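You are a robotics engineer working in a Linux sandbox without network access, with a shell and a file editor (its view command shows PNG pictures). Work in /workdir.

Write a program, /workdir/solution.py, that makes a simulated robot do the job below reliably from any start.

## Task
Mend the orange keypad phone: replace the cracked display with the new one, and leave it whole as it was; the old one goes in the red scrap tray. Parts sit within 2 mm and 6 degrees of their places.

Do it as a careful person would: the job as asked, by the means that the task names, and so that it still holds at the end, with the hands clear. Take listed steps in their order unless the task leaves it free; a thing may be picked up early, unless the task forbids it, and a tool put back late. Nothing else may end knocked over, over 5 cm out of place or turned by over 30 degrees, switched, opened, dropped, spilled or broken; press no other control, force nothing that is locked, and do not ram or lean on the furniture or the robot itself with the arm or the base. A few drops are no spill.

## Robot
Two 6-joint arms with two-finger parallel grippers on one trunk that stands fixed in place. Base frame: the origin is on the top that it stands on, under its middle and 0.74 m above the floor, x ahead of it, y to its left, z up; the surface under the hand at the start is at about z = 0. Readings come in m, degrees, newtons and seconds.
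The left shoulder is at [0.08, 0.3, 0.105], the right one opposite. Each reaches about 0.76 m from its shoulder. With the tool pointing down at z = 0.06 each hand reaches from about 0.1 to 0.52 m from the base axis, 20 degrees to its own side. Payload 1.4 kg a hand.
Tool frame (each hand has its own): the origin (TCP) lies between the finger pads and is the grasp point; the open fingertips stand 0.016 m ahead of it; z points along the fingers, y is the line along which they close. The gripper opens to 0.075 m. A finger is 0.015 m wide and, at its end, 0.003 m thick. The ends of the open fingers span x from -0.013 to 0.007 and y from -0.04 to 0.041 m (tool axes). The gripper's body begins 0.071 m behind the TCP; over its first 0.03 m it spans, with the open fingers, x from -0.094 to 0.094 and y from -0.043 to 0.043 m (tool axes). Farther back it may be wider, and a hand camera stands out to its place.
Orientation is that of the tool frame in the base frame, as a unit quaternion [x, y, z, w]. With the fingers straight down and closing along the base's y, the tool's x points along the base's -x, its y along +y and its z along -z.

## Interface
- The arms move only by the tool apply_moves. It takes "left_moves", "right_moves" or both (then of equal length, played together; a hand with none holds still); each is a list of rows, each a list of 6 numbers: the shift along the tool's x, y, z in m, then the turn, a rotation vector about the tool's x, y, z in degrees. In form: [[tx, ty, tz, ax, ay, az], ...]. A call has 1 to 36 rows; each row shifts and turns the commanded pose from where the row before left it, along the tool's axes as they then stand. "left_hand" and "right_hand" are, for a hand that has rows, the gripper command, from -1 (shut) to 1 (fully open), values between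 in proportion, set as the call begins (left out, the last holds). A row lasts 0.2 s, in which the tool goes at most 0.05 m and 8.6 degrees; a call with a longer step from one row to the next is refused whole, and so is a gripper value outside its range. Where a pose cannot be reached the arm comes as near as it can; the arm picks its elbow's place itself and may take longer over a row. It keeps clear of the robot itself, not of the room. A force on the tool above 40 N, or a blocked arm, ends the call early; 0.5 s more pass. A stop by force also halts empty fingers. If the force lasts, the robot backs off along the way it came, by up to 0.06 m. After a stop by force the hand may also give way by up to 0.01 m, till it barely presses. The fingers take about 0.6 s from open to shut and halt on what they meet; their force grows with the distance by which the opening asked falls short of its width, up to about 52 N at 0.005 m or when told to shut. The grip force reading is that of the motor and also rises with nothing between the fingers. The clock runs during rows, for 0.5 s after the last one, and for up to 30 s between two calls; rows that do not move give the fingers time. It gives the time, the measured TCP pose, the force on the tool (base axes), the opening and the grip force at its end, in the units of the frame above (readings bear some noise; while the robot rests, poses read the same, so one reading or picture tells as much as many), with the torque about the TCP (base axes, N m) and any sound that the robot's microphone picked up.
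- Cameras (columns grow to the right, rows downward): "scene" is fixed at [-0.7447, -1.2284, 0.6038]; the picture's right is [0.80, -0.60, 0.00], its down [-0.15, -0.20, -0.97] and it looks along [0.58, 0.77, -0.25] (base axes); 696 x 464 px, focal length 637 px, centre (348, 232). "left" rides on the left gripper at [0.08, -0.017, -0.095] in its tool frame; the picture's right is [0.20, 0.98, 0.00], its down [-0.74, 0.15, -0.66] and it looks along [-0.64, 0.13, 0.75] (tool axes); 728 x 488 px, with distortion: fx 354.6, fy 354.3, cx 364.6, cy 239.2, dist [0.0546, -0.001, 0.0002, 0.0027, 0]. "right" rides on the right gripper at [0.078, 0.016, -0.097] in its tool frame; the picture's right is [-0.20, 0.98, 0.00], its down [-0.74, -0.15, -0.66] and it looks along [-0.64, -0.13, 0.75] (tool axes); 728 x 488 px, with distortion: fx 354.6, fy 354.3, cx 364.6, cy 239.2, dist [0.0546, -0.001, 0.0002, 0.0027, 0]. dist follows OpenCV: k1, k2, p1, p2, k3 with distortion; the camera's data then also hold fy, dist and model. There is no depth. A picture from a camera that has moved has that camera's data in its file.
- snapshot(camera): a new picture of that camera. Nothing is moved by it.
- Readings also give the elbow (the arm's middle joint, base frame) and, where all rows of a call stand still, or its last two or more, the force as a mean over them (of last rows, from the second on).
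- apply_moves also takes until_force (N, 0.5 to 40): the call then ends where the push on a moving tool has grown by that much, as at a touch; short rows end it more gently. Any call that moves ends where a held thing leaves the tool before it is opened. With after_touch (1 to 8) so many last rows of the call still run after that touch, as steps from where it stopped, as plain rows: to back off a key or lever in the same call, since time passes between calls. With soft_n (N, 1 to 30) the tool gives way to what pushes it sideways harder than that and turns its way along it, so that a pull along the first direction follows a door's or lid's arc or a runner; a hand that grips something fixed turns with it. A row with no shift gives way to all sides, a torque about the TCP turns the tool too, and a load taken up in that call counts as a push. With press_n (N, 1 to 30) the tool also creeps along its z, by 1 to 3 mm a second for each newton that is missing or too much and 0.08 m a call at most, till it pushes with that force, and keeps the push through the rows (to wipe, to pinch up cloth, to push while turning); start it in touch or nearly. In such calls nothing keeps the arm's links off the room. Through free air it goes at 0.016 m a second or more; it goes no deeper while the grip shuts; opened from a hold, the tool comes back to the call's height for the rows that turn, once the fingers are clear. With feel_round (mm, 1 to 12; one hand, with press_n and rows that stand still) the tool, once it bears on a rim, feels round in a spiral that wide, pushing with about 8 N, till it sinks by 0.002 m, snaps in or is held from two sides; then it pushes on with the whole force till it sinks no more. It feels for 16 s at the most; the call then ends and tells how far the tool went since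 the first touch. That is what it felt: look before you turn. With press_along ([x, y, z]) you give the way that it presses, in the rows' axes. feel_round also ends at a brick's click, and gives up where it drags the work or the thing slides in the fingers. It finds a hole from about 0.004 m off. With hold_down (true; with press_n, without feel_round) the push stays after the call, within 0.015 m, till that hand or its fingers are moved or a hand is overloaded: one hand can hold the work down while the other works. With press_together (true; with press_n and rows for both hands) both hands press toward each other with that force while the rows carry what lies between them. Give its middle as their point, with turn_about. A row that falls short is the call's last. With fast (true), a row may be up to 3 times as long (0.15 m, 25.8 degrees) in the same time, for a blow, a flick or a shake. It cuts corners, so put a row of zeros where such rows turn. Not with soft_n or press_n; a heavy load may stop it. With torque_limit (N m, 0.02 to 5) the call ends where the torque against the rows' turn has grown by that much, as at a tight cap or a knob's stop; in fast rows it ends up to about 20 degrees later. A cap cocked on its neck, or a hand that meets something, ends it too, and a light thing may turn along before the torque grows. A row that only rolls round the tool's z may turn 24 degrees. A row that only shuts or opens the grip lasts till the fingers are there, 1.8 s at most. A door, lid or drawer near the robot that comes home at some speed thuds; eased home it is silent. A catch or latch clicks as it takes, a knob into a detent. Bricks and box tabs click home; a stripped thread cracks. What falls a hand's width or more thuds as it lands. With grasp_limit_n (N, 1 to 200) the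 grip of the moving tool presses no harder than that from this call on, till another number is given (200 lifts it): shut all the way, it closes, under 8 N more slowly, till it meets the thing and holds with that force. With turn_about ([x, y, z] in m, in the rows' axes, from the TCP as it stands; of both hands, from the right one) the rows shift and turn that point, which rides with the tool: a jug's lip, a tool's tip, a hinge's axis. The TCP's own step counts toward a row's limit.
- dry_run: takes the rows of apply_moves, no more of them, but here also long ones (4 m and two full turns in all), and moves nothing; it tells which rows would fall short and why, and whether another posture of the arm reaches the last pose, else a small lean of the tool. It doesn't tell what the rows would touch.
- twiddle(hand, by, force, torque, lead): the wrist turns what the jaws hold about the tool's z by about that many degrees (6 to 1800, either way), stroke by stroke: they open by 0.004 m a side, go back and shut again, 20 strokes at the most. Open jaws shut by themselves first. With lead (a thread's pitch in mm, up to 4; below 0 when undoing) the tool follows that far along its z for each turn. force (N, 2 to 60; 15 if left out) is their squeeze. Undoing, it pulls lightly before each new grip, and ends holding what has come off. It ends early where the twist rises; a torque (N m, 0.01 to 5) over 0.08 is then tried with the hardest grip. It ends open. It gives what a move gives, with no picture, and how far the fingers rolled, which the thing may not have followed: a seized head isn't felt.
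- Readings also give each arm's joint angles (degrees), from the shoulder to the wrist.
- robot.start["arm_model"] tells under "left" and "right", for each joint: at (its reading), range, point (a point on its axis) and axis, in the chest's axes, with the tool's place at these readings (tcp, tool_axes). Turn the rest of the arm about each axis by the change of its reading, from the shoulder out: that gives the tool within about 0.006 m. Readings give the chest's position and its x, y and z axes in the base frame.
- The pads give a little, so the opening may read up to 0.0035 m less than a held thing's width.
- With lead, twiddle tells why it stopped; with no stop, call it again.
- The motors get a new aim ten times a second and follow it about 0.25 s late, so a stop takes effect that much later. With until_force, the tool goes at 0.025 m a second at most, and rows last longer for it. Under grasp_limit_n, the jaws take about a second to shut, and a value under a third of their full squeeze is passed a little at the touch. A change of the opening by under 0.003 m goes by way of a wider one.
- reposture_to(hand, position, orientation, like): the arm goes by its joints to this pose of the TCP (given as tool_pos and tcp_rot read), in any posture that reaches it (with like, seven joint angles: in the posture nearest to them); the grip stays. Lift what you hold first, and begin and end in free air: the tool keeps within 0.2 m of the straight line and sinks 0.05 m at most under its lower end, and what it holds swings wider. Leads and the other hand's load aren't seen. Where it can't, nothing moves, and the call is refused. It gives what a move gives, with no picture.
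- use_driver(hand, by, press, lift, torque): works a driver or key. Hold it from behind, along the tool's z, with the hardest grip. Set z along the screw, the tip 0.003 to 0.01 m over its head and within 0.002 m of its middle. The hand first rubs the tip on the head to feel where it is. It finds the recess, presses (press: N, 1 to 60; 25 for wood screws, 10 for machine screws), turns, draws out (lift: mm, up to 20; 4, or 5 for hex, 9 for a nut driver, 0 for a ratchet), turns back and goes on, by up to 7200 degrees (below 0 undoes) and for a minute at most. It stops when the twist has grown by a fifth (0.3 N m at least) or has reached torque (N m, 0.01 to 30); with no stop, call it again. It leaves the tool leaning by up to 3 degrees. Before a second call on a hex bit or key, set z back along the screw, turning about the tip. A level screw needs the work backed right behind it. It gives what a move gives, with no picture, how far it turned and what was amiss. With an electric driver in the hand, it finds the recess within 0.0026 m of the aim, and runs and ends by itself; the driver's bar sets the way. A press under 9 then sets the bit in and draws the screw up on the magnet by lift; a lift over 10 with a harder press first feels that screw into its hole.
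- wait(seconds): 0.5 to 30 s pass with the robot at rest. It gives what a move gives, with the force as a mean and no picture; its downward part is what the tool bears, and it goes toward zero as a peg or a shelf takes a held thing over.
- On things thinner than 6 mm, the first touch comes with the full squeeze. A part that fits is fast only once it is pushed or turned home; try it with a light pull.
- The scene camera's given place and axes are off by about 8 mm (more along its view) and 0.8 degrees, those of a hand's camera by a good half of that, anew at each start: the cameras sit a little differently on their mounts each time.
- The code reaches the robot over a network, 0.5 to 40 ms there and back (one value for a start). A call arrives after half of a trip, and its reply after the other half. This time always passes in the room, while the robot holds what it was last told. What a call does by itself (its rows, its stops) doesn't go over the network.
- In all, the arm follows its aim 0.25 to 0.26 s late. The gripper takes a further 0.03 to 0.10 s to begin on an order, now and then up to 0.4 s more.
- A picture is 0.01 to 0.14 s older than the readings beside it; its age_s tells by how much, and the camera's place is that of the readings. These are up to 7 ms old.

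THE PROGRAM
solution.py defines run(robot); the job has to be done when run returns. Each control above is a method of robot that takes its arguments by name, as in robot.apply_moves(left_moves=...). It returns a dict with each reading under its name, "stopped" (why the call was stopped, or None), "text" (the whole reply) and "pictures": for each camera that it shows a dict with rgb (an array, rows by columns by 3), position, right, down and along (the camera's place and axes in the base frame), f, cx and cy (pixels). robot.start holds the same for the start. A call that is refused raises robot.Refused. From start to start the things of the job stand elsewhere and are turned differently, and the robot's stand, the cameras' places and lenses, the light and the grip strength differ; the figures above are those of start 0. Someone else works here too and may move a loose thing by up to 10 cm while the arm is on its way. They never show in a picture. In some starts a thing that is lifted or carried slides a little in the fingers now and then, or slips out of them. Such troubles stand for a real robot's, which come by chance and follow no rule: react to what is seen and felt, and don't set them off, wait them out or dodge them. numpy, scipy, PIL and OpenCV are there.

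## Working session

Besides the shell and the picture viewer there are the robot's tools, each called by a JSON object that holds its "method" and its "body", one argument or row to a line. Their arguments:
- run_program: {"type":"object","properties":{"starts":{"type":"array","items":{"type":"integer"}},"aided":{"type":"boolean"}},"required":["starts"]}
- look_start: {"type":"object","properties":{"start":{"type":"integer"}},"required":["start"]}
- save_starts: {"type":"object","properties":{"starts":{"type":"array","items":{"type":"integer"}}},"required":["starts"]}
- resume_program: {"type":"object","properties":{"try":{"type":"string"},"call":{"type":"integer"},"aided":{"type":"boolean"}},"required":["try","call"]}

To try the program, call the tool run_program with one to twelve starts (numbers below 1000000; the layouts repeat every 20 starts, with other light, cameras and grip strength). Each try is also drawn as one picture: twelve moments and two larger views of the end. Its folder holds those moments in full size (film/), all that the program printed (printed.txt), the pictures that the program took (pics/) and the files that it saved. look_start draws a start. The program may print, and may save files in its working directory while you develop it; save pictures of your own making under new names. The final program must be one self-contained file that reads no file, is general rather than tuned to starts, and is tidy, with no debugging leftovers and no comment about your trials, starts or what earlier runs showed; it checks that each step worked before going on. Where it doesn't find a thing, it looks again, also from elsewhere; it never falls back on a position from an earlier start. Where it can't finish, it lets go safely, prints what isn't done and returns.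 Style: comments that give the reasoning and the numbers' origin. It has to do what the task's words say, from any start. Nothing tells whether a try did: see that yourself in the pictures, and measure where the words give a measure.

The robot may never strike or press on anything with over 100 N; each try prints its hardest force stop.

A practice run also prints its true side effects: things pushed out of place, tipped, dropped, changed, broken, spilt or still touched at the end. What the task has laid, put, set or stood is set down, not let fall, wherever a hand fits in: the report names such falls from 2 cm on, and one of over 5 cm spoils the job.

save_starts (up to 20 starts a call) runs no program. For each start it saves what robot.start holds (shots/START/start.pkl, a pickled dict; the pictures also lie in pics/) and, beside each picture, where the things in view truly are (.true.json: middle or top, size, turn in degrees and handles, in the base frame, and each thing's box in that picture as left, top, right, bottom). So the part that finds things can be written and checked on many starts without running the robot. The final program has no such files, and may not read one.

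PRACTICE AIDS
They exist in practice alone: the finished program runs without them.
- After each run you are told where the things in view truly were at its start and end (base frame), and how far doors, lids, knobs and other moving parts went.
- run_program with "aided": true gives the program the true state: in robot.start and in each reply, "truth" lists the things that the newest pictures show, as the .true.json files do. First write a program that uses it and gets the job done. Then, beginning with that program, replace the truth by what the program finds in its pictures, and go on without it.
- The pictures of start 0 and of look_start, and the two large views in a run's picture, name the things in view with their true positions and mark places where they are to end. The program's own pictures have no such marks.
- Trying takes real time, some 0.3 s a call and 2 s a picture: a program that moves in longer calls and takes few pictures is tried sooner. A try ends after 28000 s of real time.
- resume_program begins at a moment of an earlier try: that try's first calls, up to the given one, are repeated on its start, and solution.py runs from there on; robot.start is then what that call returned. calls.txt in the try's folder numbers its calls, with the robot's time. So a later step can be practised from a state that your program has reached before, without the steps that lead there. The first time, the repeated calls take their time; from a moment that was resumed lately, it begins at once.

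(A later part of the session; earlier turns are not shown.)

```bash
cd /workdir && wc -l dev/*.py && cat dev/mk.sh && cat dev/job.py
```

```text
    43 dev/ba_fing.py
    38 dev/ba_in.py
    42 dev/ba_phone.py
    27 dev/ba_ret.py
    17 dev/ba_tray.py
   254 dev/core.py
    65 dev/dbg.py
    17 dev/drop.py
     9 dev/e1.py
    19 dev/e2.py
    18 dev/e_ins.py
     2 dev/ed.py
    17 dev/findf.py
    19 dev/flip.py
   249 dev/hand.py
   467 dev/job.py
   945 dev/keep.py
    27 dev/kin.py
    43 dev/lib0.py
     9 dev/mc.py
    13 dev/mont.py
     7 dev/moved.py
    29 dev/off.py
    14 dev/pert.py
    17 dev/st.py
    18 dev/t_find.py
    23 dev/t_gam.py
    25 dev/t_ref.py
    25 dev/t_slant.py
    20 dev/t_tray.py
    97 dev/things.py
   111 dev/vt.py
   111 dev/x.py
  2837 total
#!/bin/bash
cd /workdir; if [ "$1" = final ]; then cat dev/core.py dev/things.py dev/hand.py dev/job.py > solution.py; else cat dev/core.py dev/things.py dev/hand.py dev/job.py dev/dbg.py > solution.py; fi
python3 -c "import ast;ast.parse(open('solution.py').read())"


# ------------------------------------------------------------------ the job

OVER_ALL = 47.0     # a height that clears the phone (41.5), the tallest thing, with the arm's error
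# Grips across a part's middle. The hand leans away from the arm's foot when near it, and toward it when far out;
# it then stands higher, since a fingertip is 12 mm long.
GRIPS = [pose(x, 0, 6 * np.sin(np.radians(abs(lean))), ry=lean)
         for x, lean in ((0, 0), (5, 0), (5, 7), (5, 14), (5, 21), (0, -7), (0, -14), (0, -21))]
SWIVELS = [pose(rz=yaw) for yaw in range(-6, 7, 2)]
# A part that has fallen may lie aslant on the edge of another thing.
SLANTS = [pose(0, 0, 3, rx, ry, rz) for rx, ry, _ in lattice(20, 20, 0, 10) for rz in (-4, 4)]


class Job:
    def __init__(self, robot):
        self.hand = Hand(robot)
        self.ready = False                              # whether all things have been found
        self.where = {}                                 # where each thing was seen last
        self.fitted = {COVER, MAT, RETAINER, OLD}       # the parts that sit in the phone
        self.homes = {}                                 # how each part was seen to sit before it came out
        # How uncertain the six joints' bias and the phone's x, y, z and yaw are.
        self.doubt = np.diag(np.square([2.0] * 6 + [30, 30, 4, 10]))

    # -------------------------------------------------------------- seeing

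    def world(self):
        """The pose of the base frame in the camera's frame."""
        return self.hand.eye @ inv(self.hand.at())

    def sight_phone(self, picture, loose=None, learn=True):
        """Corrects the hand's pose by the phone in a picture, in which a loose part may lie on it."""
        hand, phone = self.hand, self.where[PHONE]
        marks = [PHONE.outline] if COVER in self.fitted else [PLATE, RIM]
        marks.append(SEATED_KEYS if MAT in self.fitted else DOMES)
        hidden = picture.shadow(loose[1], loose[0].solids) if loose else None
        at, share, hits = picture.fit(np.vstack(marks), self.world() @ phone, (2, 2, 2, 1, 1, 1), (4, 3, 2), hidden)
        if share < 0.55 or hits < 50:
            raise Trouble('cannot see the phone in its clamp')
        self.learn(inv(at) @ hand.eye, learn)

    def learn(self, grip, lasting=True):
        """Takes in where the grip was seen in the phone's frame.

        The hand's error comes mostly from a steady bias of each joint, which a Kalman filter estimates
        together with the phone's place. A hand that presses is bent, so nothing lasting is learnt from it."""
        hand = self.hand
        angles = hand.angles()
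        if lasting:
            at, slopes = hand.arm.chain(angles + hand.bias)
            seen = self.where[PHONE] @ grip
            swing = np.r_[np.radians(np.cross([0, 0, 1], seen[:3, 3] - self.where[PHONE][:3, 3])), 0, 0, 1]
            slopes = np.c_[slopes, -np.eye(6)[:, :3], -swing]
            noise = np.diag(np.square([0.7, 0.7, 0.7, 0.3, 0.3, 0.3]))      # play in the gears
            gain = self.doubt @ slopes.T @ inv(slopes @ self.doubt @ slopes.T + noise)
            change = gain @ offset(at, seen)
            self.doubt -= gain @ slopes @ self.doubt
            hand.bias += change[:6]
            self.where[PHONE] = moved(self.where[PHONE], np.r_[change[6:9], 0, 0, change[9]])
        hand.rest = offset(hand.arm.chain(angles + hand.bias)[0], self.where[PHONE] @ grip)

    def measure(self, thing, picture, guess, reach=9.0, slack=0.0):
        """A thing's pose near a guess, or None, and the share of its edges in view that lie where they should."""
        world = self.world()
        hidden, coverage, reaches = np.zeros_like(picture.hidden), 0.3, (6, 4, 3, 2)
        if not isinstance(thing, Part):
            guess = pose(*guess[:3, 3], rz=yaw_of(guess))
        if thing in (BOARD, TRAY):
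            # Their edges are rounded, they are too big for a near view, and what lies on them hides more.
            coverage, reaches = 0.13 if thing in self.where else 0.3, (8, 6, 4)
            for part in {COVER, MAT, RETAINER, OLD} - self.fitted - {self.hand.load}:
                hidden |= picture.shadow(world @ self.where[part], part.solids, margin=10)

        def best_fit(turns, lean):
            guesses = [world @ guess @ turn for turn in turns]
            starts = [world @ guess] + picture.search(thing.outline, guesses, lattice(reach, reach, 6, 1.5), 2)[:2]
            fits = [picture.fit(thing.outline, start, (3, 3, 5, lean, lean, 3), reaches, hidden) for start in starts]
            return max(fits, key=lambda fit: fit[1] * fit[2])

        # The phone is seen before the hand's tilt is known.
        at, share, hits = best_fit(SWIVELS, 3 if thing is PHONE else 1.5)
        if isinstance(thing, Part) and self.ready and 0.35 < share < 0.85:
            # With more freedom a fit is always a little better, so it must be much better to count.
            slanted = best_fit(SLANTS, 5)
            if slanted[1] > max(share + 0.15, 0.8):
                at, share, hits = slanted
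        least = 0.85 if thing is BOARD else 0.72       # turned by 90 degrees, the board still matches to 0.7
        found = share > least - slack and hits > coverage * len(thing.outline) and looks_right(thing, picture, at)
        return inv(world) @ at if found else None, share

    def spot(self, thing, picture):
        """The places anywhere in a picture where a thing seems to lie, at any yaw."""
        world = self.world()
        cells = lattice(700, 700, 0, 50) + [0, 0, thing.level]
        if isinstance(thing, Part) and self.ready:
            # One that has fallen may also lie on the phone.
            cells = np.vstack([cells, carry_points(self.where[PHONE], lattice(40, 0, 0, 40) + [0, 0, 37])])
        ahead = carry_points(world, cells)
        in_view = (np.abs(picture.project(ahead) - picture.centre) < picture.centre + 20).all(1)
        cells = cells[in_view & (ahead[:, 2] > 60) & (norm(ahead, axis=1) < 380)]
        yaws = range(-90, 90, 8) if thing is TRAY else range(-180, 180, 8)      # the tray's two ends are alike
        guesses = [world @ pose(*cell, rz=yaw) for cell in cells for yaw in yaws]
        tried = []
        for at in picture.search(thing.outline[::len(thing.outline) // 100 + 1], guesses, lattice(27, 27, 0, 3), 4):
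            if all(norm(six(inv(other) @ at) * [1, 1, 1, 0, 0, 0.4]) > 7 for other in tried):
                tried.append(at)
            if len(tried) == 4:
                break
        places = [self.measure(thing, picture, inv(world) @ at, slack=0.07) for at in tried]
        return [at for at, _ in sorted(places, key=lambda place: -place[1]) if at is not None]

    def views(self, around):
        """Takes pictures of the bench, nearest to a point first. The hand keeps to the work's own patch:

        the leaflet stands beyond the tray, and the wall beyond the board."""
        far, left = self.where[PHONE][:2, 3] + [70, 215] if PHONE in self.where else (280, 400)
        bench = [np.array([x, y]) for x in np.linspace(150, far, 3) for y in np.arange(left, -90, -110)]
        around = np.clip(around, (150, -90), (far, left))
        for x, y in [around] + sorted(bench, key=lambda point: norm(point - around)):
            # From this height the camera has the 90 by 200 mm under the hand in clear view. A load stays low.
            goal = self.hand.eased(pose(x, y, OVER_ALL if self.hand.load else 115))
            if self.hand.reaches(goal):
                self.travel(goal)
                yield self.hand.look()

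    def find(self, thing, viewpoint):
        """Looks for a thing where it was seen last, then all round; each find is confirmed from a viewpoint near it."""
        def guesses():
            last = self.where.get(thing)
            if last is not None:
                yield last
            for picture in self.views((self.where.get(PHONE, self.hand.at()) if last is None else last)[:2, 3]):
                yield from self.spot(thing, picture)

        for guess in guesses():
            goals = (self.hand.eased(moved(viewpoint(guess), [ahead, 0, 0, 0, 0, turn]))
                     for turn in (0, 180) for ahead in (0, 15, 30, 45))
            goal = next(filter(self.hand.reaches, goals), None)
            if goal is not None:
                self.travel(goal)
                picture = self.hand.look()
                at, _ = self.measure(thing, picture, guess, reach=12)
                if at is not None:
                    self.where[thing] = at
                    return picture
        raise Trouble(f'cannot find the {thing.name}')

    # -------------------------------------------------------------- moving

    def travel(self, goal, **options):
        """Goes up, across and down, with the fingertips or the load's foot just high enough."""
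        hand = self.hand
        start = hand.at()
        hang = -carry_points(hand.held, np.vstack(hand.load.solids))[:, 2].min() if hand.load else -4.0
        floor = OVER_ALL + max(hang, 0 if hand.load else 4) + (self.where[PHONE][2, 3] if PHONE in self.where else 0)
        ends = [moved(at, [0, 0, max(floor - at[2, 3], 0), 0, 0, 0]) for at in (start, goal)]
        # The wrist can't roll through a yaw of 180, even where that is the shorter way.
        swing = np.r_[np.zeros(5), yaw_of(goal) - yaw_of(start)]
        change = offset(ends[0], moved(ends[1], -swing))
        length = max(norm(change[:2]), norm(swing) / 3)
        shares = np.linspace(0, 1, 2 + int(length / 20))
        way = [moved(moved(ends[0], change * share), swing * share) for share in shares]
        for at in way[1:-1]:
            # The arm meets its own foot if the grip comes within 130 mm of it, or the low camera within 80.
            for point, room in (np.zeros(3), 145), (inv(hand.eye)[:3, 3], 100 if at[2, 3] < 90 else 0):
                x, y, _ = carry_points(at, point) - hand.arm.points[0]
                if abs(y) < room:
                    at[0, 3] += max(np.sqrt(room ** 2 - y ** 2) - x, 0)
        hand.trim[:] = 0
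        hand.go(*(way if length > 4 else []), goal, step=25 if hand.load else 35, **options)
        if norm(offset(hand.reading(), hand.command)[:3]) > 8:
            # In free air, weight and friction leave less than that, so the robot has cut some rows short.
            hand.command = hand.reading()
            hand.go(goal)

    def above(self, at, height=OVER_ALL + 4):
        """The level pose over a place, at its yaw."""
        return pose(at[0, 3], at[1, 3], height + self.where[PHONE][2, 3], rz=yaw_of(at))

    def holding(self, at):
        """The hand's pose that brings its load to a pose."""
        return at @ inv(self.hand.held)

    def load_at(self):
        return self.hand.at() @ self.hand.held

    # -------------------------------------------------------------- steps

    def survey(self):
        """Finds the phone, learns the hand's error from it, and makes sure that all else is there before opening it."""
        hand = self.hand
        hand.open(WIDEST)
        start = hand.at()
        hand.go(pose(200, start[1, 3], 115), step=30)
        picture = self.find(PHONE, lambda at: pose(at[0, 3] - 15, at[1, 3], 90, rz=np.clip(yaw_of(at), -45, 45)))
        if not hand.calibrated:
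            raise Trouble('cannot see the fingers')
        grip = inv(self.where[PHONE]) @ hand.at()
        self.where[PHONE] = pose(*self.where[PHONE][:2, 3], 0, rz=yaw_of(self.where[PHONE]))
        self.learn(grip)
        missing = [BOARD, TRAY, NEW]
        for picture in self.views(self.where[PHONE][:2, 3] - [30, 0]):
            for thing in missing[:]:
                for at in self.spot(thing, picture)[:1]:
                    self.where[thing] = at
                    missing.remove(thing)
            if not missing:
                break
        if missing:
            raise Trouble('cannot find the ' + ', the '.join(thing.name for thing in missing))
        for part in self.fitted:
            self.where[part] = self.where[PHONE] @ part.seat
        self.ready = True

    def in_phone(self, at):
        x, y, z = (inv(self.where[PHONE]) @ at)[:3, 3]
        return abs(x) < 60 and abs(y) < 25 and z > 20

    def locate(self, part):
        """Finds a part and leaves the open hand over it; returns the picture from there."""
        hand = self.hand
        if abs(hand.opening() - WIDEST) > 3:
            hand.open(WIDEST)
        picture = self.find(part, lambda at: self.above(at))
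        if self.in_phone(self.where[part]):
            seen = self.world() @ self.where[part]
            self.fitted.discard(part)
            self.sight_phone(picture, (part, seen))
            self.where[part] = inv(self.world()) @ seen
            self.homes.setdefault(NEW if part is OLD else part, inv(self.where[PHONE]) @ self.where[part])
        return picture

    def straddle(self, part, grip):
        """Lowers the open fingers to a grip on a part; tells whether they got there."""
        hand = self.hand
        self.travel(self.where[part] @ pose(z=part.height + 7) @ grip)
        for _ in range(4):
            hand.settle(self.where[part] @ grip, (1.2, 1.2, 0.45))
            at, _ = self.measure(part, hand.look(), self.where[part], reach=3)
            if at is None:
                raise Trouble(f'the {part.name} is no longer between the fingers')
            self.where[part] = at
            miss = (inv(at) @ hand.at() - grip)[:3, 3]
            if (np.abs(miss[:2]) < 2).all() and -0.8 < miss[2] < 0.6:
                return True
            if miss[2] > 3:
                break
        return False

    def pick(self, part):
        """Grips a part across its middle or, if something is in the fingers' way, beside it, and lifts it a little."""
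        hand = self.hand
        # The fingertips end a little above the part's foot, so that it reaches its seat before they land on the
        # phone's body: most so where it must be pressed home. But they need 3 mm of a wall to hold it safely.
        bite = 0.5 if not part.snaps else 1.4 if self.in_phone(self.where[part]) else 2.0
        hand.open(part.width + ROOM)
        # The hand stands over the part facing its way or, if the wrist doesn't roll that far, the other way.
        turn = 0 if abs(yaw_of(inv(hand.at()) @ self.where[part])) < 90 else 180
        for along in (0, 0.15, -0.15):
            grips = [pose(along * part.length, 0, bite, rz=turn) @ grip for grip in GRIPS]
            grip = next((grip for grip in grips if hand.reaches(self.where[part] @ grip)), None)
            if grip is not None and self.straddle(part, grip):
                break
        else:
            raise Trouble(f'the fingers do not get down beside the {part.name}')
        start = hand.at()
        hand.held = inv(start) @ self.where[part]
        hand.held[1, 3] = 0
        hand.heard = ''
        hand.shut(part)
        # The snaps let go at about 5 N, which the soft arm builds up over 7 mm.
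        hand.go(moved(start, [0, 0, 16, 0, 0, 0]), step=3)
        hand.look()
        self.where[part] = self.load_at()
        if self.where[part][2, 3] - (start @ hand.held)[2, 3] < 5:
            raise Trouble(f'the {part.name} does not come up')

    def let_go(self):
        """Opens the fingers where they stand and rises clear."""
        hand = self.hand
        part = hand.load
        self.where[part] = self.load_at()
        here = hand.at()
        hand.go(here)
        hand.open(part.width + ROOM)
        hand.go(*[moved(here, [0, 0, up, 0, 0, 0]) for up in (3, 7, 12, max(OVER_ALL + 4 - here[2, 3], 16))])

    def lower(self, goal, deepest=15):
        """Lowers the load from over a pose of the hand till it lands, and lets go."""
        hand = self.hand
        for depth in range(3, deepest + 1, 3):
            hand.send([hand.aim(moved(goal, [0, 0, -depth, 0, 0, 0]))], step=2)
            # It has landed once the hand stays 2 mm above its command, which is more than friction leaves.
            if hand.at()[2, 3] - (goal[2, 3] - depth) > 2:
                return self.let_go()
        raise Trouble(f'the {hand.load.name} finds no ground')

    def lay(self, at):
        goal = self.hand.eased(self.holding(at))
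        self.travel(moved(goal, [0, 0, 8, 0, 0, 0]))
        self.hand.settle(moved(goal, [0, 0, 8, 0, 0, 0]), 1.5)
        self.lower(goal)

    def set_down(self, thing):
        """Lays the load on its place of the board or in the tray, which is looked at again first."""
        hand = self.hand
        place = PARKING[hand.load] if thing is BOARD else pose(z=4)

        def spot_on(at, share=1.0):
            return pose(*carry_points(at, share * place[:3, 3]), rz=yaw_of(at if thing is BOARD else self.where[PHONE]))

        self.find(thing, lambda at: self.holding(self.above(spot_on(at, 0.4), OVER_ALL)))
        self.lay(spot_on(self.where[thing]))

    def turn_round(self, at):
        """Lays a part that is held the wrong way round back where it lay, turned so that both ways are in reach."""
        for turn in sorted(range(-120, 121, 15), key=abs):
            place = pose(*at[:3, 3], rz=yaw_of(at) + turn)
            if all(map(self.hand.reaches, (self.holding(place), place @ pose(rz=15), place @ pose(rz=-15)))):
                return self.lay(place)
        raise Trouble(f'cannot turn the {self.hand.load.name} round')

    def misfit(self, part, at):
        """How far a part's corners lie from their first places: at most sideways, and at most above.

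        Both poses were measured alike, so the camera's own error (up to 1.5 mm in height) drops out."""
        corners = block(-part.length / 2, part.length / 2, -part.width / 2, part.width / 2, 0, 0)
        miss = carry_points(inv(self.where[PHONE] @ self.homes[part]) @ at, corners) - corners
        return np.abs(miss[:, :2]).max(), miss[:, 2].max()

    def push(self, part, stages, pivot=(0, 0, 0)):
        """Leads the load through stages: (shift and turn about a pivot, from its seat; force; rows to get there)."""
        hand, phone = self.hand, self.where[PHONE]
        anchor = phone @ part.seat @ pose(*pivot)
        commands = []
        for (a, force_a, _), (b, force_b, count) in zip(stages, stages[1:]):
            for row in np.linspace(np.r_[a, force_a], np.r_[b, force_b], count + 1)[1:]:
                at = anchor @ pose(*row[:6])
                commands.append(hand.aim(self.holding(at @ inv(pose(*pivot))), phone[:3, :3] @ row[6:], at[:3, 3]))
        hand.send(commands)

    def slide_in(self, part):
        """Puts a loose part between its guides, which leave 0.3 mm of play and have no chamfer.

        The arm can't stop that exactly, so the guides steer. Tilted, the part sets its far left corner down
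        3 mm inside them, while its other corners clear their 2 mm. It slides left to the guide, lowers its
        far edge, slides ahead to the guides, and lowers the rest. Half a degree of yaw centres its near end."""
        corner = (part.length / 2, part.width / 2, 0)
        start = (-2.5, -3, 4, -6, 5, 0.5)
        anchor = self.where[PHONE] @ part.seat @ pose(*corner)
        self.hand.settle(self.holding(anchor @ pose(*start) @ inv(pose(*corner))), 0.8)
        self.push(part, [(start, (0, 0, 0), 0),
                         ((-2.5, -3, 0, -6, 5, 0.5), (0, 0, -1.5), 4),
                         ((-2.5, 0.3, 0, -6, 5, 0.5), (0, 3.5, -1.2), 5),
                         ((-2.5, 0.3, 0, 0.5, 5, 0.5), (0, 1.5, -1.5), 5),
                         ((0.3, 0.3, 0, 0.5, 5, 0.5), (4.5, 0.5, -1), 6),
                         ((0.3, 0.3, 0, 0, -0.5, 0.5), (2, 1.5, -2), 6),
                         ((0, 0, 0, 0, 0, 0), (0, 0, -2), 3)], corner)

    def snap_on(self, part):
        """Lowers a part on its snaps, which draw it in from 1 mm off. Circling under a light push helps them."""
        home = (0, 0, 0, 0, 0, 0)
        start = (0, 0, 6.5, 0, 0, 0)
        self.hand.settle(self.holding(self.where[PHONE] @ part.seat @ pose(*start)), (0.5, 0.5, 1))
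        circle = [(home, (1.5 * np.cos(angle), 1.5 * np.sin(angle), -3), 2) for angle in np.radians(range(0, 361, 60))]
        self.push(part, [(start, (0, 0, 0), 0), (home, (0, 0, -2), 6), *circle, (home, (0, 0, -5), 2)])

    def insert(self, part):
        """Seats the load in the phone, and lets go when it is seen to be down and a snap has been heard."""
        hand = self.hand
        home = (0, 0, 0, 0, 0, 0)
        self.travel(self.holding(self.above(self.where[PHONE] @ part.seat, OVER_ALL)))
        self.sight_phone(hand.look())
        for attempt in range(6):
            hand.heard = ''
            (self.snap_on if part.snaps else self.slide_in)(part)
            self.sight_phone(hand.look(), learn=False)
            aside, up = self.misfit(part, self.load_at())
            if part.snaps and aside < 1.2:
                # Twice the force that the snaps need, and a third of what lifts the body out of its clamp.
                self.push(part, [(home, (0, 0, -5), 0), (home, (0, 0, -11), 4), (home, (0, 0, -2), 4)])
            seated = 'snap' in hand.heard if part.snaps else up < 1.6
            # A part that stays up although it is over its seat is left there, to be gripped anew.
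            if aside < 1.2 and (seated or attempt >= 2 and up < 4):
                return self.let_go()
            hand.go(moved(hand.at(), [0, 0, 12, 0, 0, 0]), step=3)
            self.sight_phone(hand.look())
        raise Trouble(f'the {part.name} does not go into its seat')

    def arrived(self, part, target):
        """Looks for a part, and tells whether it lies where it is to go."""
        picture = self.locate(part)
        at = self.where[part]
        if target is BOARD:
            return not self.in_phone(at)
        if target is TRAY:
            return red_all_round(picture, self.world() @ at) and at[2, 3] - self.where[TRAY][2, 3] < 14
        # The camera measures to about 0.5 mm; a part that rests on its guides or snaps stands 2 mm too high.
        aside, up = self.misfit(part, at)
        seated = aside < 1.2 and (up < 1.8 and 'snap' in self.hand.heard if part.snaps else up < 1.5)
        if seated:
            self.fitted.add(part)
        return seated

    def bring(self, part, target):
        """Moves a part to the phone, the board or the tray, till it is seen to be there."""
        for _ in range(4):
            if self.arrived(part, target):
                return
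            at = self.where[part]
            self.pick(part)
            if abs(yaw_of(self.hand.held)) > 90:
                self.turn_round(at)
            elif target is PHONE:
                self.insert(part)
            else:
                self.set_down(target)
        if not self.arrived(part, target):
            raise Trouble(f'the {part.name} does not stay where it is put')

    def free_hand(self):
        """Lays down what is still held, in its own place if that can be found, and rises."""
        hand = self.hand
        if hand.load:
            try:
                self.set_down(TRAY if hand.load is OLD else BOARD)
            except Trouble as trouble:
                print(trouble)
        if hand.load:
            self.lower(hand.at(), deepest=75)
        self.rise(OVER_ALL + 4)

    def rise(self, height):
        here = self.hand.at()
        self.hand.go(moved(here, [0, 0, max(height - here[2, 3], 0), 0, 0, 0]))


def run(robot):
    job = Job(robot)
    # The leaflet's order, backward and then forward. A step that is already done costs only a look.
    steps = [(COVER, BOARD), (MAT, BOARD), (RETAINER, BOARD), (OLD, TRAY),
             (NEW, PHONE), (RETAINER, PHONE), (MAT, PHONE), (COVER, PHONE)]
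    beneath = {RETAINER: NEW, COVER: MAT}
    for _ in range(8):
        try:
            job.free_hand()
            if not job.ready:
                job.survey()
            while steps:
                job.bring(*steps[0])
                steps.pop(0)
            break
        except Trouble as trouble:
            print(f'{trouble}; trying again')
            part, target = steps[0]
            if target is PHONE and part.snaps:
                # The loose part beneath may have been shifted, and then no snap can take.
                steps[:0] = [(part, BOARD), (beneath[part], PHONE)]
    try:
        job.free_hand()
        job.rise(100)
    except Trouble as trouble:
        print(f'{trouble}; the hand stays where it is')
    if steps:
        print('Not done:', ', '.join(f'{part.name} to the {target.name}' for part, target in steps))
    else:
        print('Done: the phone has its new display, and the cracked one lies in the scrap tray.')
```

```bash
cd /workdir && cat dev/things.py
```

```text
# ------------------------------------------------------------------ the things
# The sizes are the things' own, measured in calibrated pictures to about 0.2 mm. Each thing's origin is
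# the middle of its foot; x runs along the phone from the keypad to the display.

def shifted(outline, x=0.0, y=0.0, z=0.0):
    return outline + np.r_[x, y, z, np.zeros(6), z]


def block(x0, x1, y0, y1, z0, z1):
    return [(x, y, z) for x in (x0, x1) for y in (y0, y1) for z in (z0, z1)]


class Thing:
    """What a thing looks like, its size, and the heights at which its foot may lie."""

    def __init__(self, name, size, outline, level=0.0):
        self.name, self.outline, self.level = name, np.vstack(outline), level
        self.length, self.width, self.height = size
        self.solids = [block(-self.length / 2, self.length / 2, -self.width / 2, self.width / 2, 0, self.height)]


class Part(Thing):
    """A part of the phone. It lies loose between guides or snaps on; its seat is given in the phone's frame."""

    def __init__(self, name, size, outline, seat, snaps):
        super().__init__(name, size, outline, level=7.0)
        self.seat, self.snaps = pose(seat[0], 0, seat[1]), snaps


KEYS = np.vstack([shifted(box(-3.39, 3.39, 4.86, 6.29, BRIGHT, 1.2, np.nan), 7.914 * i, 10.867 * j)
                  for i in range(-2, 3) for j in (-1, 0, 1)])
SHELL = [box(-56, 56, 24.97, 9.65, ORANGE, 11.46, 0, step=2), box(5.69, 47.06, 18.7, 10.3, -ORANGE, 2.5)]
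SCREEN = [box(-21, 21, 16.98, 3.9, BRIGHT, 1.5, 0), box(-14.64, 19.62, 15.38, 3.62, DARK),
          box(-20.49, -16.39, 8.85, 3.9, ORANGE, 0.6, step=0.7)]

COVER = Part('front cover', (112, 50, 10.3), SHELL + [hole(box(-44.6, -3.5, 16.5, 10.3, ORANGE, 2, 8.8, step=2))],
             seat=(0, 30.7), snaps=True)
COVER.solids = [block(-56, -44, -25, 25, 0, 10.3), block(-4, 56, -25, 25, 0, 10.3),
                block(-56, 56, 16.5, 25, 0, 10.3), block(-56, 56, -25, -16.5, 0, 10.3)]
MAT = Part('key mat', (44, 36, 6.5), [box(-22, 22, 18.05, 3.17, ANY, 3, 0), KEYS], seat=(-24.05, 34.96), snaps=False)
RETAINER = Part('retainer', (46.6, 40.2, 5.1),
                # Its steel walls mirror the ground, so their lower edges don't show.
                [box(-23.3, 23.21, 20.03, 5.07, ANY, 2, np.nan), hole(box(-14.95, 20.06, 15.56, 5.07, ANY, 1, 3.57)),
                 box(-30.47, -25, 10.13, 0.2, ANY, 1, sides='LNR', step=1)], seat=(24.28, 34.43), snaps=True)
RETAINER.solids.append(block(-31, -23, -10.3, 10.3, 0, 1))
OLD = Part('cracked display', (42, 34, 3.9), SCREEN, seat=(24.05, 34.49), snaps=False)
NEW = Part('new display', (42, 34, 3.9), SCREEN, seat=(24.05, 34.49), snaps=False)

# The phone's frame is that of its clamp: a blue plate with four screws, which bears the green body.
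PLATE = np.vstack([box(-84.6, 84.6, 39.67, 7.6, BLUE, 5, 0.85, step=2.5)] +
                  [arc(78.86 * i, 33.97 * j, 9.14, 3, 0, 360, BRIGHT, step=1.8) for i in (-1, 1) for j in (-1, 1)])
RIM = box(-53.5, 53.5, 22.47, 34, GREEN, 8.9, step=2)
DOMES = np.vstack([arc(9 * i - 40.5, 11 * j, 34.63, 2.68, 0, 360, DARK, step=2) for i in range(4) for j in (-1, 0, 1)])
SEATED_KEYS = shifted(KEYS, x=-24.05, z=34.96)
PHONE = Thing('orange phone', (112, 50, 41), [shifted(np.vstack(SHELL), z=30.7), PLATE])

TRAY = Thing('scrap tray', (91, 110, 18.3), [box(-45.7, 45.7, 55, 18.3, RED, 12, 3, step=2.5)])
TRAY.outline[np.abs(TRAY.outline[:, 1]) < 27, 9] = np.nan      # a white label hides the foot of a long wall
BOARD = Thing('parts board', (150, 160, 14),
              [box(-74.7, 74.7, 79.5, 6, ORANGE, 8, 0.2, step=4)] +
              [shifted(box(-15.9, 15.9, 12.95, 13.7, -GREEN, 1.5, 6), x, -42) for x in (-36, 36)])


# Where each part waits on the board: clear of the others by the fingers' room. The mat lies on a pad;
# the other two lie flat, since a pad would pass through their windows.
PARKING = {COVER: pose(-18, 55, 6), MAT: pose(36, -46, 13.7), RETAINER: pose(48, 6, 6), NEW: pose(-36, -42, 13.7)}


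def cracked(picture, at):
    """Cracks are thin bright lines over more than a twentieth of the glass; glare and reflections are broad."""
    x, y = np.meshgrid(np.arange(-12, 17, 0.5), np.arange(-13, 13, 0.5))
    uv = picture.project(carry_points(at, np.dstack([x, y, np.full_like(x, 3.62)])))
    grey = np.log(picture.sample(picture.rgb, uv).mean(2) + 15)
    lines = cv2.morphologyEx(cv2.blur(grey, (2, 2)), cv2.MORPH_TOPHAT, np.ones((7, 7), np.uint8))
    return (lines > 0.15)[picture.sample(picture.hidden, uv, 255) == 0].mean() > 0.05


def red_all_round(picture, at):
    """Whether the tray's floor lies round a place. It has twice as much red as green, the bench and boards less."""
    floor = picture.colours(at, lattice(30, 40, 0, 5))
    return len(floor) > 20 and np.median(floor @ RED) > 0.35


def looks_right(thing, picture, at):
    """Tells things of a like outline apart by what lies within it."""
    if thing in (OLD, NEW):
        return cracked(picture, at) == (thing is OLD)
    if thing is TRAY:
        return red_all_round(picture, at @ pose(z=4))
    if thing is RETAINER:
        # The cover's window and the display's seat have the same size, but orange or green round them.
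        frame = picture.colours(at, [(x, y, 4.7) for x in range(-22, 23, 2) for y in (-19, 19)] +
                                [(-22, y, 4.7) for y in range(-18, 19, 2)])
        return len(frame) > 15 and np.percentile(frame @ ORANGE, 80) < 0.45 and np.median(frame @ GREEN) < 0.2
    return True
```

```bash
cd /workdir && cat dev/core.py
```

```text
"""Mends the orange keypad phone with the left arm.

The front cover, the key mat and the retainer come off and wait on the parts board, the cracked display goes in the
scrap tray, and the new display and the three parts go back in.

The arm's readings are some millimetres and degrees off, while the parts have 0.3 mm of play. So every move is aimed
by the hand's camera, which fits known outlines to the edges in its pictures, and the last half millimetre is left
to the phone's own guides and snaps. After each step the part is looked at again; what went wrong is done anew.
"""
import cv2
import numpy as np
from scipy.spatial.transform import Rotation

# ------------------------------------------------------------------ geometry
# Lengths are in mm and angles in degrees; a pose is a 4 x 4 matrix.

inv = np.linalg.inv
norm = np.linalg.norm


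def pose(x=0.0, y=0.0, z=0.0, rx=0.0, ry=0.0, rz=0.0):
    """The pose of a shift and a rotation vector."""
    m = np.eye(4)
    m[:3, :3] = Rotation.from_rotvec([rx, ry, rz], degrees=True).as_matrix()
    m[:3, 3] = x, y, z
    return m


def six(m):
    """The shift and the rotation vector of a pose."""
    return np.r_[m[:3, 3], Rotation.from_matrix(m[:3, :3]).as_rotvec(degrees=True)]


def carry_points(m, points):
    return np.asarray(points, float) @ m[:3, :3].T + m[:3, 3]


def yaw_of(m):
    return np.degrees(np.arctan2(m[1, 0], m[0, 0]))


def tilt_of(m):
    return np.degrees(np.arccos(np.clip(m[2, 2], -1, 1)))


# ------------------------------------------------------------------ outlines
# An outline is a table with one row for each point on a thing's edges:
# place (3), direction (3; seen from above the inside lies on its left),
# colour weights (3; on log RGB, the inside scores higher), and the height of the
# edge that shows instead where the wall faces the camera (nan: none shows).

BRIGHT = np.array([1, 1, 1]) / 3
DARK = -BRIGHT
ORANGE = np.array([1.0, 0, -1])
RED = np.array([1.0, -1, 0])
GREEN = np.array([-0.5, 1, -0.5])
BLUE = np.array([0.0, -1, 1])
ANY = np.zeros(3)       # any change counts: for grey things, which may be lighter or darker than the ground


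def line(a, b, colour, low=None, step=1.5):
    a, b = np.array(a, float), np.array(b, float)
    n = max(1, int(round(norm(b - a) / step)))
    points = a + np.outer((np.arange(n) + 0.5) / n, b - a)
    foot = points[:, 2] if low is None else np.full(n, low)
    return np.c_[points, np.tile(np.r_[(b - a) / norm(b - a), colour], (n, 1)), foot]


def arc(x, y, z, radius, start, end, colour, low=None, step=1.5):
    n = max(2, int(round(np.radians(end - start) * radius / step)))
    t = np.radians(start + (end - start) * (np.arange(n) + 0.5) / n)
    return np.c_[x + radius * np.cos(t), y + radius * np.sin(t), np.full(n, z), -np.sin(t), np.cos(t),
                 np.zeros(n), np.tile(colour, (n, 1)), np.full(n, z if low is None else low)]


def box(x0, x1, half, z, colour, radius=1.0, low=None, sides='FLNR', step=1.5):
    """The Far, Left, Near and Right edges of a rectangle; small corners are left out."""
    r = radius
    ends = {'F': ((x1, r - half), (x1, half - r)), 'L': ((x1 - r, half), (x0 + r, half)),
            'N': ((x0, half - r), (x0, r - half)), 'R': ((x0 + r, -half), (x1 - r, -half))}
    rows = [line((*ends[s][0], z), (*ends[s][1], z), colour, low, step) for s in sides]
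    if r > 3:
        middles = (x1 - r, half - r), (x0 + r, half - r), (x0 + r, r - half), (x1 - r, r - half)
        rows += [arc(*m, z, r, 90 * i, 90 * i + 90, colour, low, step) for i, m in enumerate(middles)]
    return np.vstack(rows)


def hole(outline):
    """The same edges as the rim of an opening: their walls face inward."""
    return outline * np.r_[1, 1, 1, -1, -1, -1, 1, 1, 1, 1]


# ------------------------------------------------------------------ pictures

class Picture:
    """A picture with its lens. Poses given to it are in the camera's frame."""

    def __init__(self, data):
        self.rgb = np.ascontiguousarray(data['rgb']).astype(np.float32)
        self.focal = np.array([data['f'], data.get('fy', data['f'])])
        self.centre = np.array([data['cx'], data['cy']])
        self.dist = np.array(data.get('dist', np.zeros(5)), float)
        self.hidden = np.zeros(self.rgb.shape[:2], np.uint8)
        self.maps = {}

    def project(self, points):
        depth = np.maximum(points[..., 2], 1.0)
        x, y = points[..., 0] / depth, points[..., 1] / depth
        k1, k2, p1, p2, k3 = self.dist
        r = np.minimum(x * x + y * y, 4.0)      # the lens formula holds only within the view
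        gain = 1 + r * (k1 + r * (k2 + r * k3))
        return np.stack([x * gain + 2 * p1 * x * y + p2 * (r + 2 * x * x),
                         y * gain + 2 * p2 * x * y + p1 * (r + 2 * y * y)], -1) * self.focal + self.centre

    def sample(self, image, uv, outside=0):
        uv = uv.astype(np.float32)
        return cv2.remap(image, uv[..., 0], uv[..., 1], cv2.INTER_LINEAR,
                         borderMode=cv2.BORDER_CONSTANT, borderValue=(outside,) * 3)

    def shadow(self, at, solids, margin=2):
        """The pixels that convex solids (lists of corners) cover, and a margin all round."""
        mask = np.zeros_like(self.hidden)
        for corners in solids:
            hull = cv2.convexHull(self.project(carry_points(at, corners)).round().astype(np.int32))
            cv2.fillConvexPoly(mask, hull, 255)
            cv2.polylines(mask, [hull], True, 255, 2 * margin + 1)
        return mask

    def hide(self, at, solids):
        self.hidden |= self.shadow(at, solids)
        self.maps.clear()

    def colours(self, at, points):
        """The log colours at those of some points that are in view."""
        uv = self.project(carry_points(at, points))[None]
        return np.log(self.sample(self.rgb, uv)[self.sample(self.hidden, uv, 255) == 0] + 15)

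    def edges_in_view(self, outline, at, hidden=None):
        """An outline's points (with a mask, the visible ones), with their pixels, outward normals and colours."""
        points, along = outline[:, :3].copy(), outline[:, 3:6]
        eye = inv(at)[:3, 3] - points
        facing = eye[:, 0] * along[:, 1] - eye[:, 1] * along[:, 0] > 0
        points[facing, 2] = outline[facing, 9]
        keep = np.isfinite(points[:, 2])
        points, along, colour = points[keep], along[keep], outline[keep, 6:9]
        uv = self.project(carry_points(at, points))
        way = self.project(carry_points(at, points + 0.1 * along)) - uv
        way /= norm(way, axis=1, keepdims=True) + 1e-9
        normal = np.c_[-way[:, 1], way[:, 0]]
        if hidden is None:
            return points, uv, normal, colour
        keep = self.sample(hidden, uv[None] + np.array([-2.5, 0, 2.5])[:, None, None] * normal, 255).max(0) == 0
        return points[keep], uv[keep], normal[keep], colour[keep]

    def find_edges(self, uv, normal, colour, reach, hidden):
        """For each point the offset (px, along its normal) and the contrast of the best edge."""
        steps = np.arange(-reach - 3, reach + 3.1, 0.5)
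        line_uv = uv[:, None] + steps[:, None] * normal[:, None]
        side = (normal[:, ::-1] * [1, -1])[:, None]
        rgb = sum(self.sample(self.rgb, line_uv + k * side) for k in (-1, 0, 1)) / 3
        # Ratios of colours don't change with light or colour cast; 15 levels damp the grain in the dark.
        logs = np.log(rgb + 15)
        change = logs[:, 4:-8] - logs[:, 8:-4]
        fall = np.where(colour.any(1)[:, None], np.einsum('nsc,nc->ns', change, colour), np.abs(change).max(2))
        fall[(self.sample(hidden, line_uv, 255) > 0)[:, 6:-6]] = 0
        padded = np.pad(fall, ((0, 0), (1, 1)), mode='edge')
        peak = (fall >= padded[:, :-2]) & (fall >= padded[:, 2:])
        nearness = 1 - 0.6 * np.abs(steps[6:-6]) / reach
        best = np.argmax(peak * np.tanh(fall / 0.3) * nearness, axis=1)
        rows = np.arange(len(uv))
        # The log pulls a peak toward the dark side, so the edge is placed where the plain colours cross halfway.
        near = rgb[rows[:, None], best[:, None] + 6 + np.arange(-3, 4)]
        jump = near[:, 0] - near[:, -1]
        share = np.einsum('nsc,nc->ns', near - near[:, -1:], jump) / ((jump ** 2).sum(1)[:, None] + 1e-6)
        return steps[best + 6] + 0.5 * (share.clip(0, 1).sum(1) - 3.5), fall[rows, best]

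    def votes(self, colour, slack):
        """For 16 directions, a map of how well an edge of that colour within slack px faces that way."""
        key = (*colour, slack)
        if key not in self.maps:
            logs = np.log(cv2.GaussianBlur(self.rgb, (0, 0), 0.8) + 15)
            slopes = np.stack([cv2.Sobel(logs, -1, *order) / 8 for order in ((1, 0), (0, 1))])
            if colour.any():
                gx, gy = slopes @ colour.astype(np.float32)
            else:
                gx, gy = np.take_along_axis(slopes, np.square(slopes).sum(0).argmax(2)[None, ..., None], 3)[..., 0]
            # A slope of 0.035 a pixel, about three times the grain's, counts half.
            power = (gx * gx + gy * gy) * (self.hidden == 0)
            strength, facing = power / (power + 0.035 ** 2), sector(-gx, -gy)
            disc = cv2.getStructuringElement(cv2.MORPH_ELLIPSE, (2 * slack + 1,) * 2)
            maps = np.stack([cv2.dilate(strength * (facing == k), disc) for k in range(16)])
            if not colour.any():
                maps = np.maximum(maps, np.roll(maps, 8, 0))
            maps = np.maximum(maps, 0.8 * np.maximum(np.roll(maps, 1, 0), np.roll(maps, -1, 0)))
            # Clutter has edges in all directions: less the mean, it scores nothing.
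            self.maps[key] = np.pad((100 * (maps - maps.mean(0))).astype(np.int8), ((0, 0), (1, 1), (1, 1)))
        return self.maps[key]

    def search(self, outline, guesses, shifts, slack):
        """Tries every guess with every shift along its own axes; gives the best pose of each guess, best first."""
        colours = np.unique(outline[:, 6:9], axis=0)
        maps = np.stack([self.votes(colour, slack) for colour in colours])
        rows, columns = maps.shape[2:]
        found = []
        for guess in guesses:
            points, uv, normal, colour = self.edges_in_view(outline, guess)
            slopes = np.stack([self.project(carry_points(guess, points + axis)) - uv for axis in np.eye(3)])
            u = np.clip(uv[:, 0] + 1.5 + shifts @ slopes[..., 0], 0, columns - 1).astype(int)
            v = np.clip(uv[:, 1] + 1.5 + shifts @ slopes[..., 1], 0, rows - 1).astype(int)
            layer = 16 * norm(colour[:, None] - colours, axis=2).argmin(1) + sector(*normal.T)
            scores = maps.take((layer * rows + v) * columns + u).mean(1)
            found.append((scores.max(), guess @ pose(*shifts[scores.argmax()])))
        return [at for _, at in sorted(found, key=lambda item: -item[0])]

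    def fit(self, outline, guess, spread, reaches=(8, 5, 3, 2), hidden=None):
        """Moves a pose till the outline lies on the picture's edges, sought within ever shorter reaches (px).

        spread says how far the guess may be off, along and about the thing's own axes. Returns the pose,
        the share of the visible points that lie within half the last reach of an edge, and their number."""
        hidden = self.hidden if hidden is None else self.hidden | hidden
        at, stiffness = guess, np.diag(1 / np.square(np.array(spread, float)))
        for reach in reaches:
            points, uv, normal, colour = self.edges_in_view(outline, at, hidden)
            if len(points) < 12:
                return at, 0.0, 0
            offset, contrast = self.find_edges(uv, normal, colour, reach, hidden)
            goal = uv + offset[:, None] * normal
            # Neighbouring points err alike, so each counts as if good to only 1 px.
            trust = np.clip((contrast - 0.03) / 0.1, 0, 1)
            for width in (0.6 * reach, 0.4 * reach, 0.3 * reach):
                here = self.project(carry_points(at, points))
                miss = ((goal - here) * normal).sum(1)
                slopes = np.stack([((self.project(carry_points(at @ nudge, points)) - here) * normal).sum(1)
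                                   for nudge in NUDGES], 1) / 0.01
                weight = trust / (1 + (miss / width) ** 2) ** 2
                step = np.linalg.solve(slopes.T @ (slopes * weight[:, None]) + stiffness,
                                       slopes.T @ (weight * miss) - stiffness @ six(inv(guess) @ at))
                at = at @ pose(*step)
        hits = (trust > 0.3) & (np.abs(miss - slopes @ step) < reaches[-1] / 2)
        return at, hits.mean(), int(hits.sum())


NUDGES = [pose(*row) for row in 0.01 * np.eye(6)]


def sector(x, y):
    """Which of 16 directions a vector is nearest to."""
    return np.round(np.arctan2(y, x) * 8 / np.pi).astype(int) % 16


def lattice(x, y, z, step):
    """All shifts within +-x, +-y and +-z, a step apart."""
    axes = [step * np.arange(-int(r / step), int(r / step) + 1) for r in (x, y, z)]
    return np.stack(np.meshgrid(*axes), -1).reshape(-1, 3)
```

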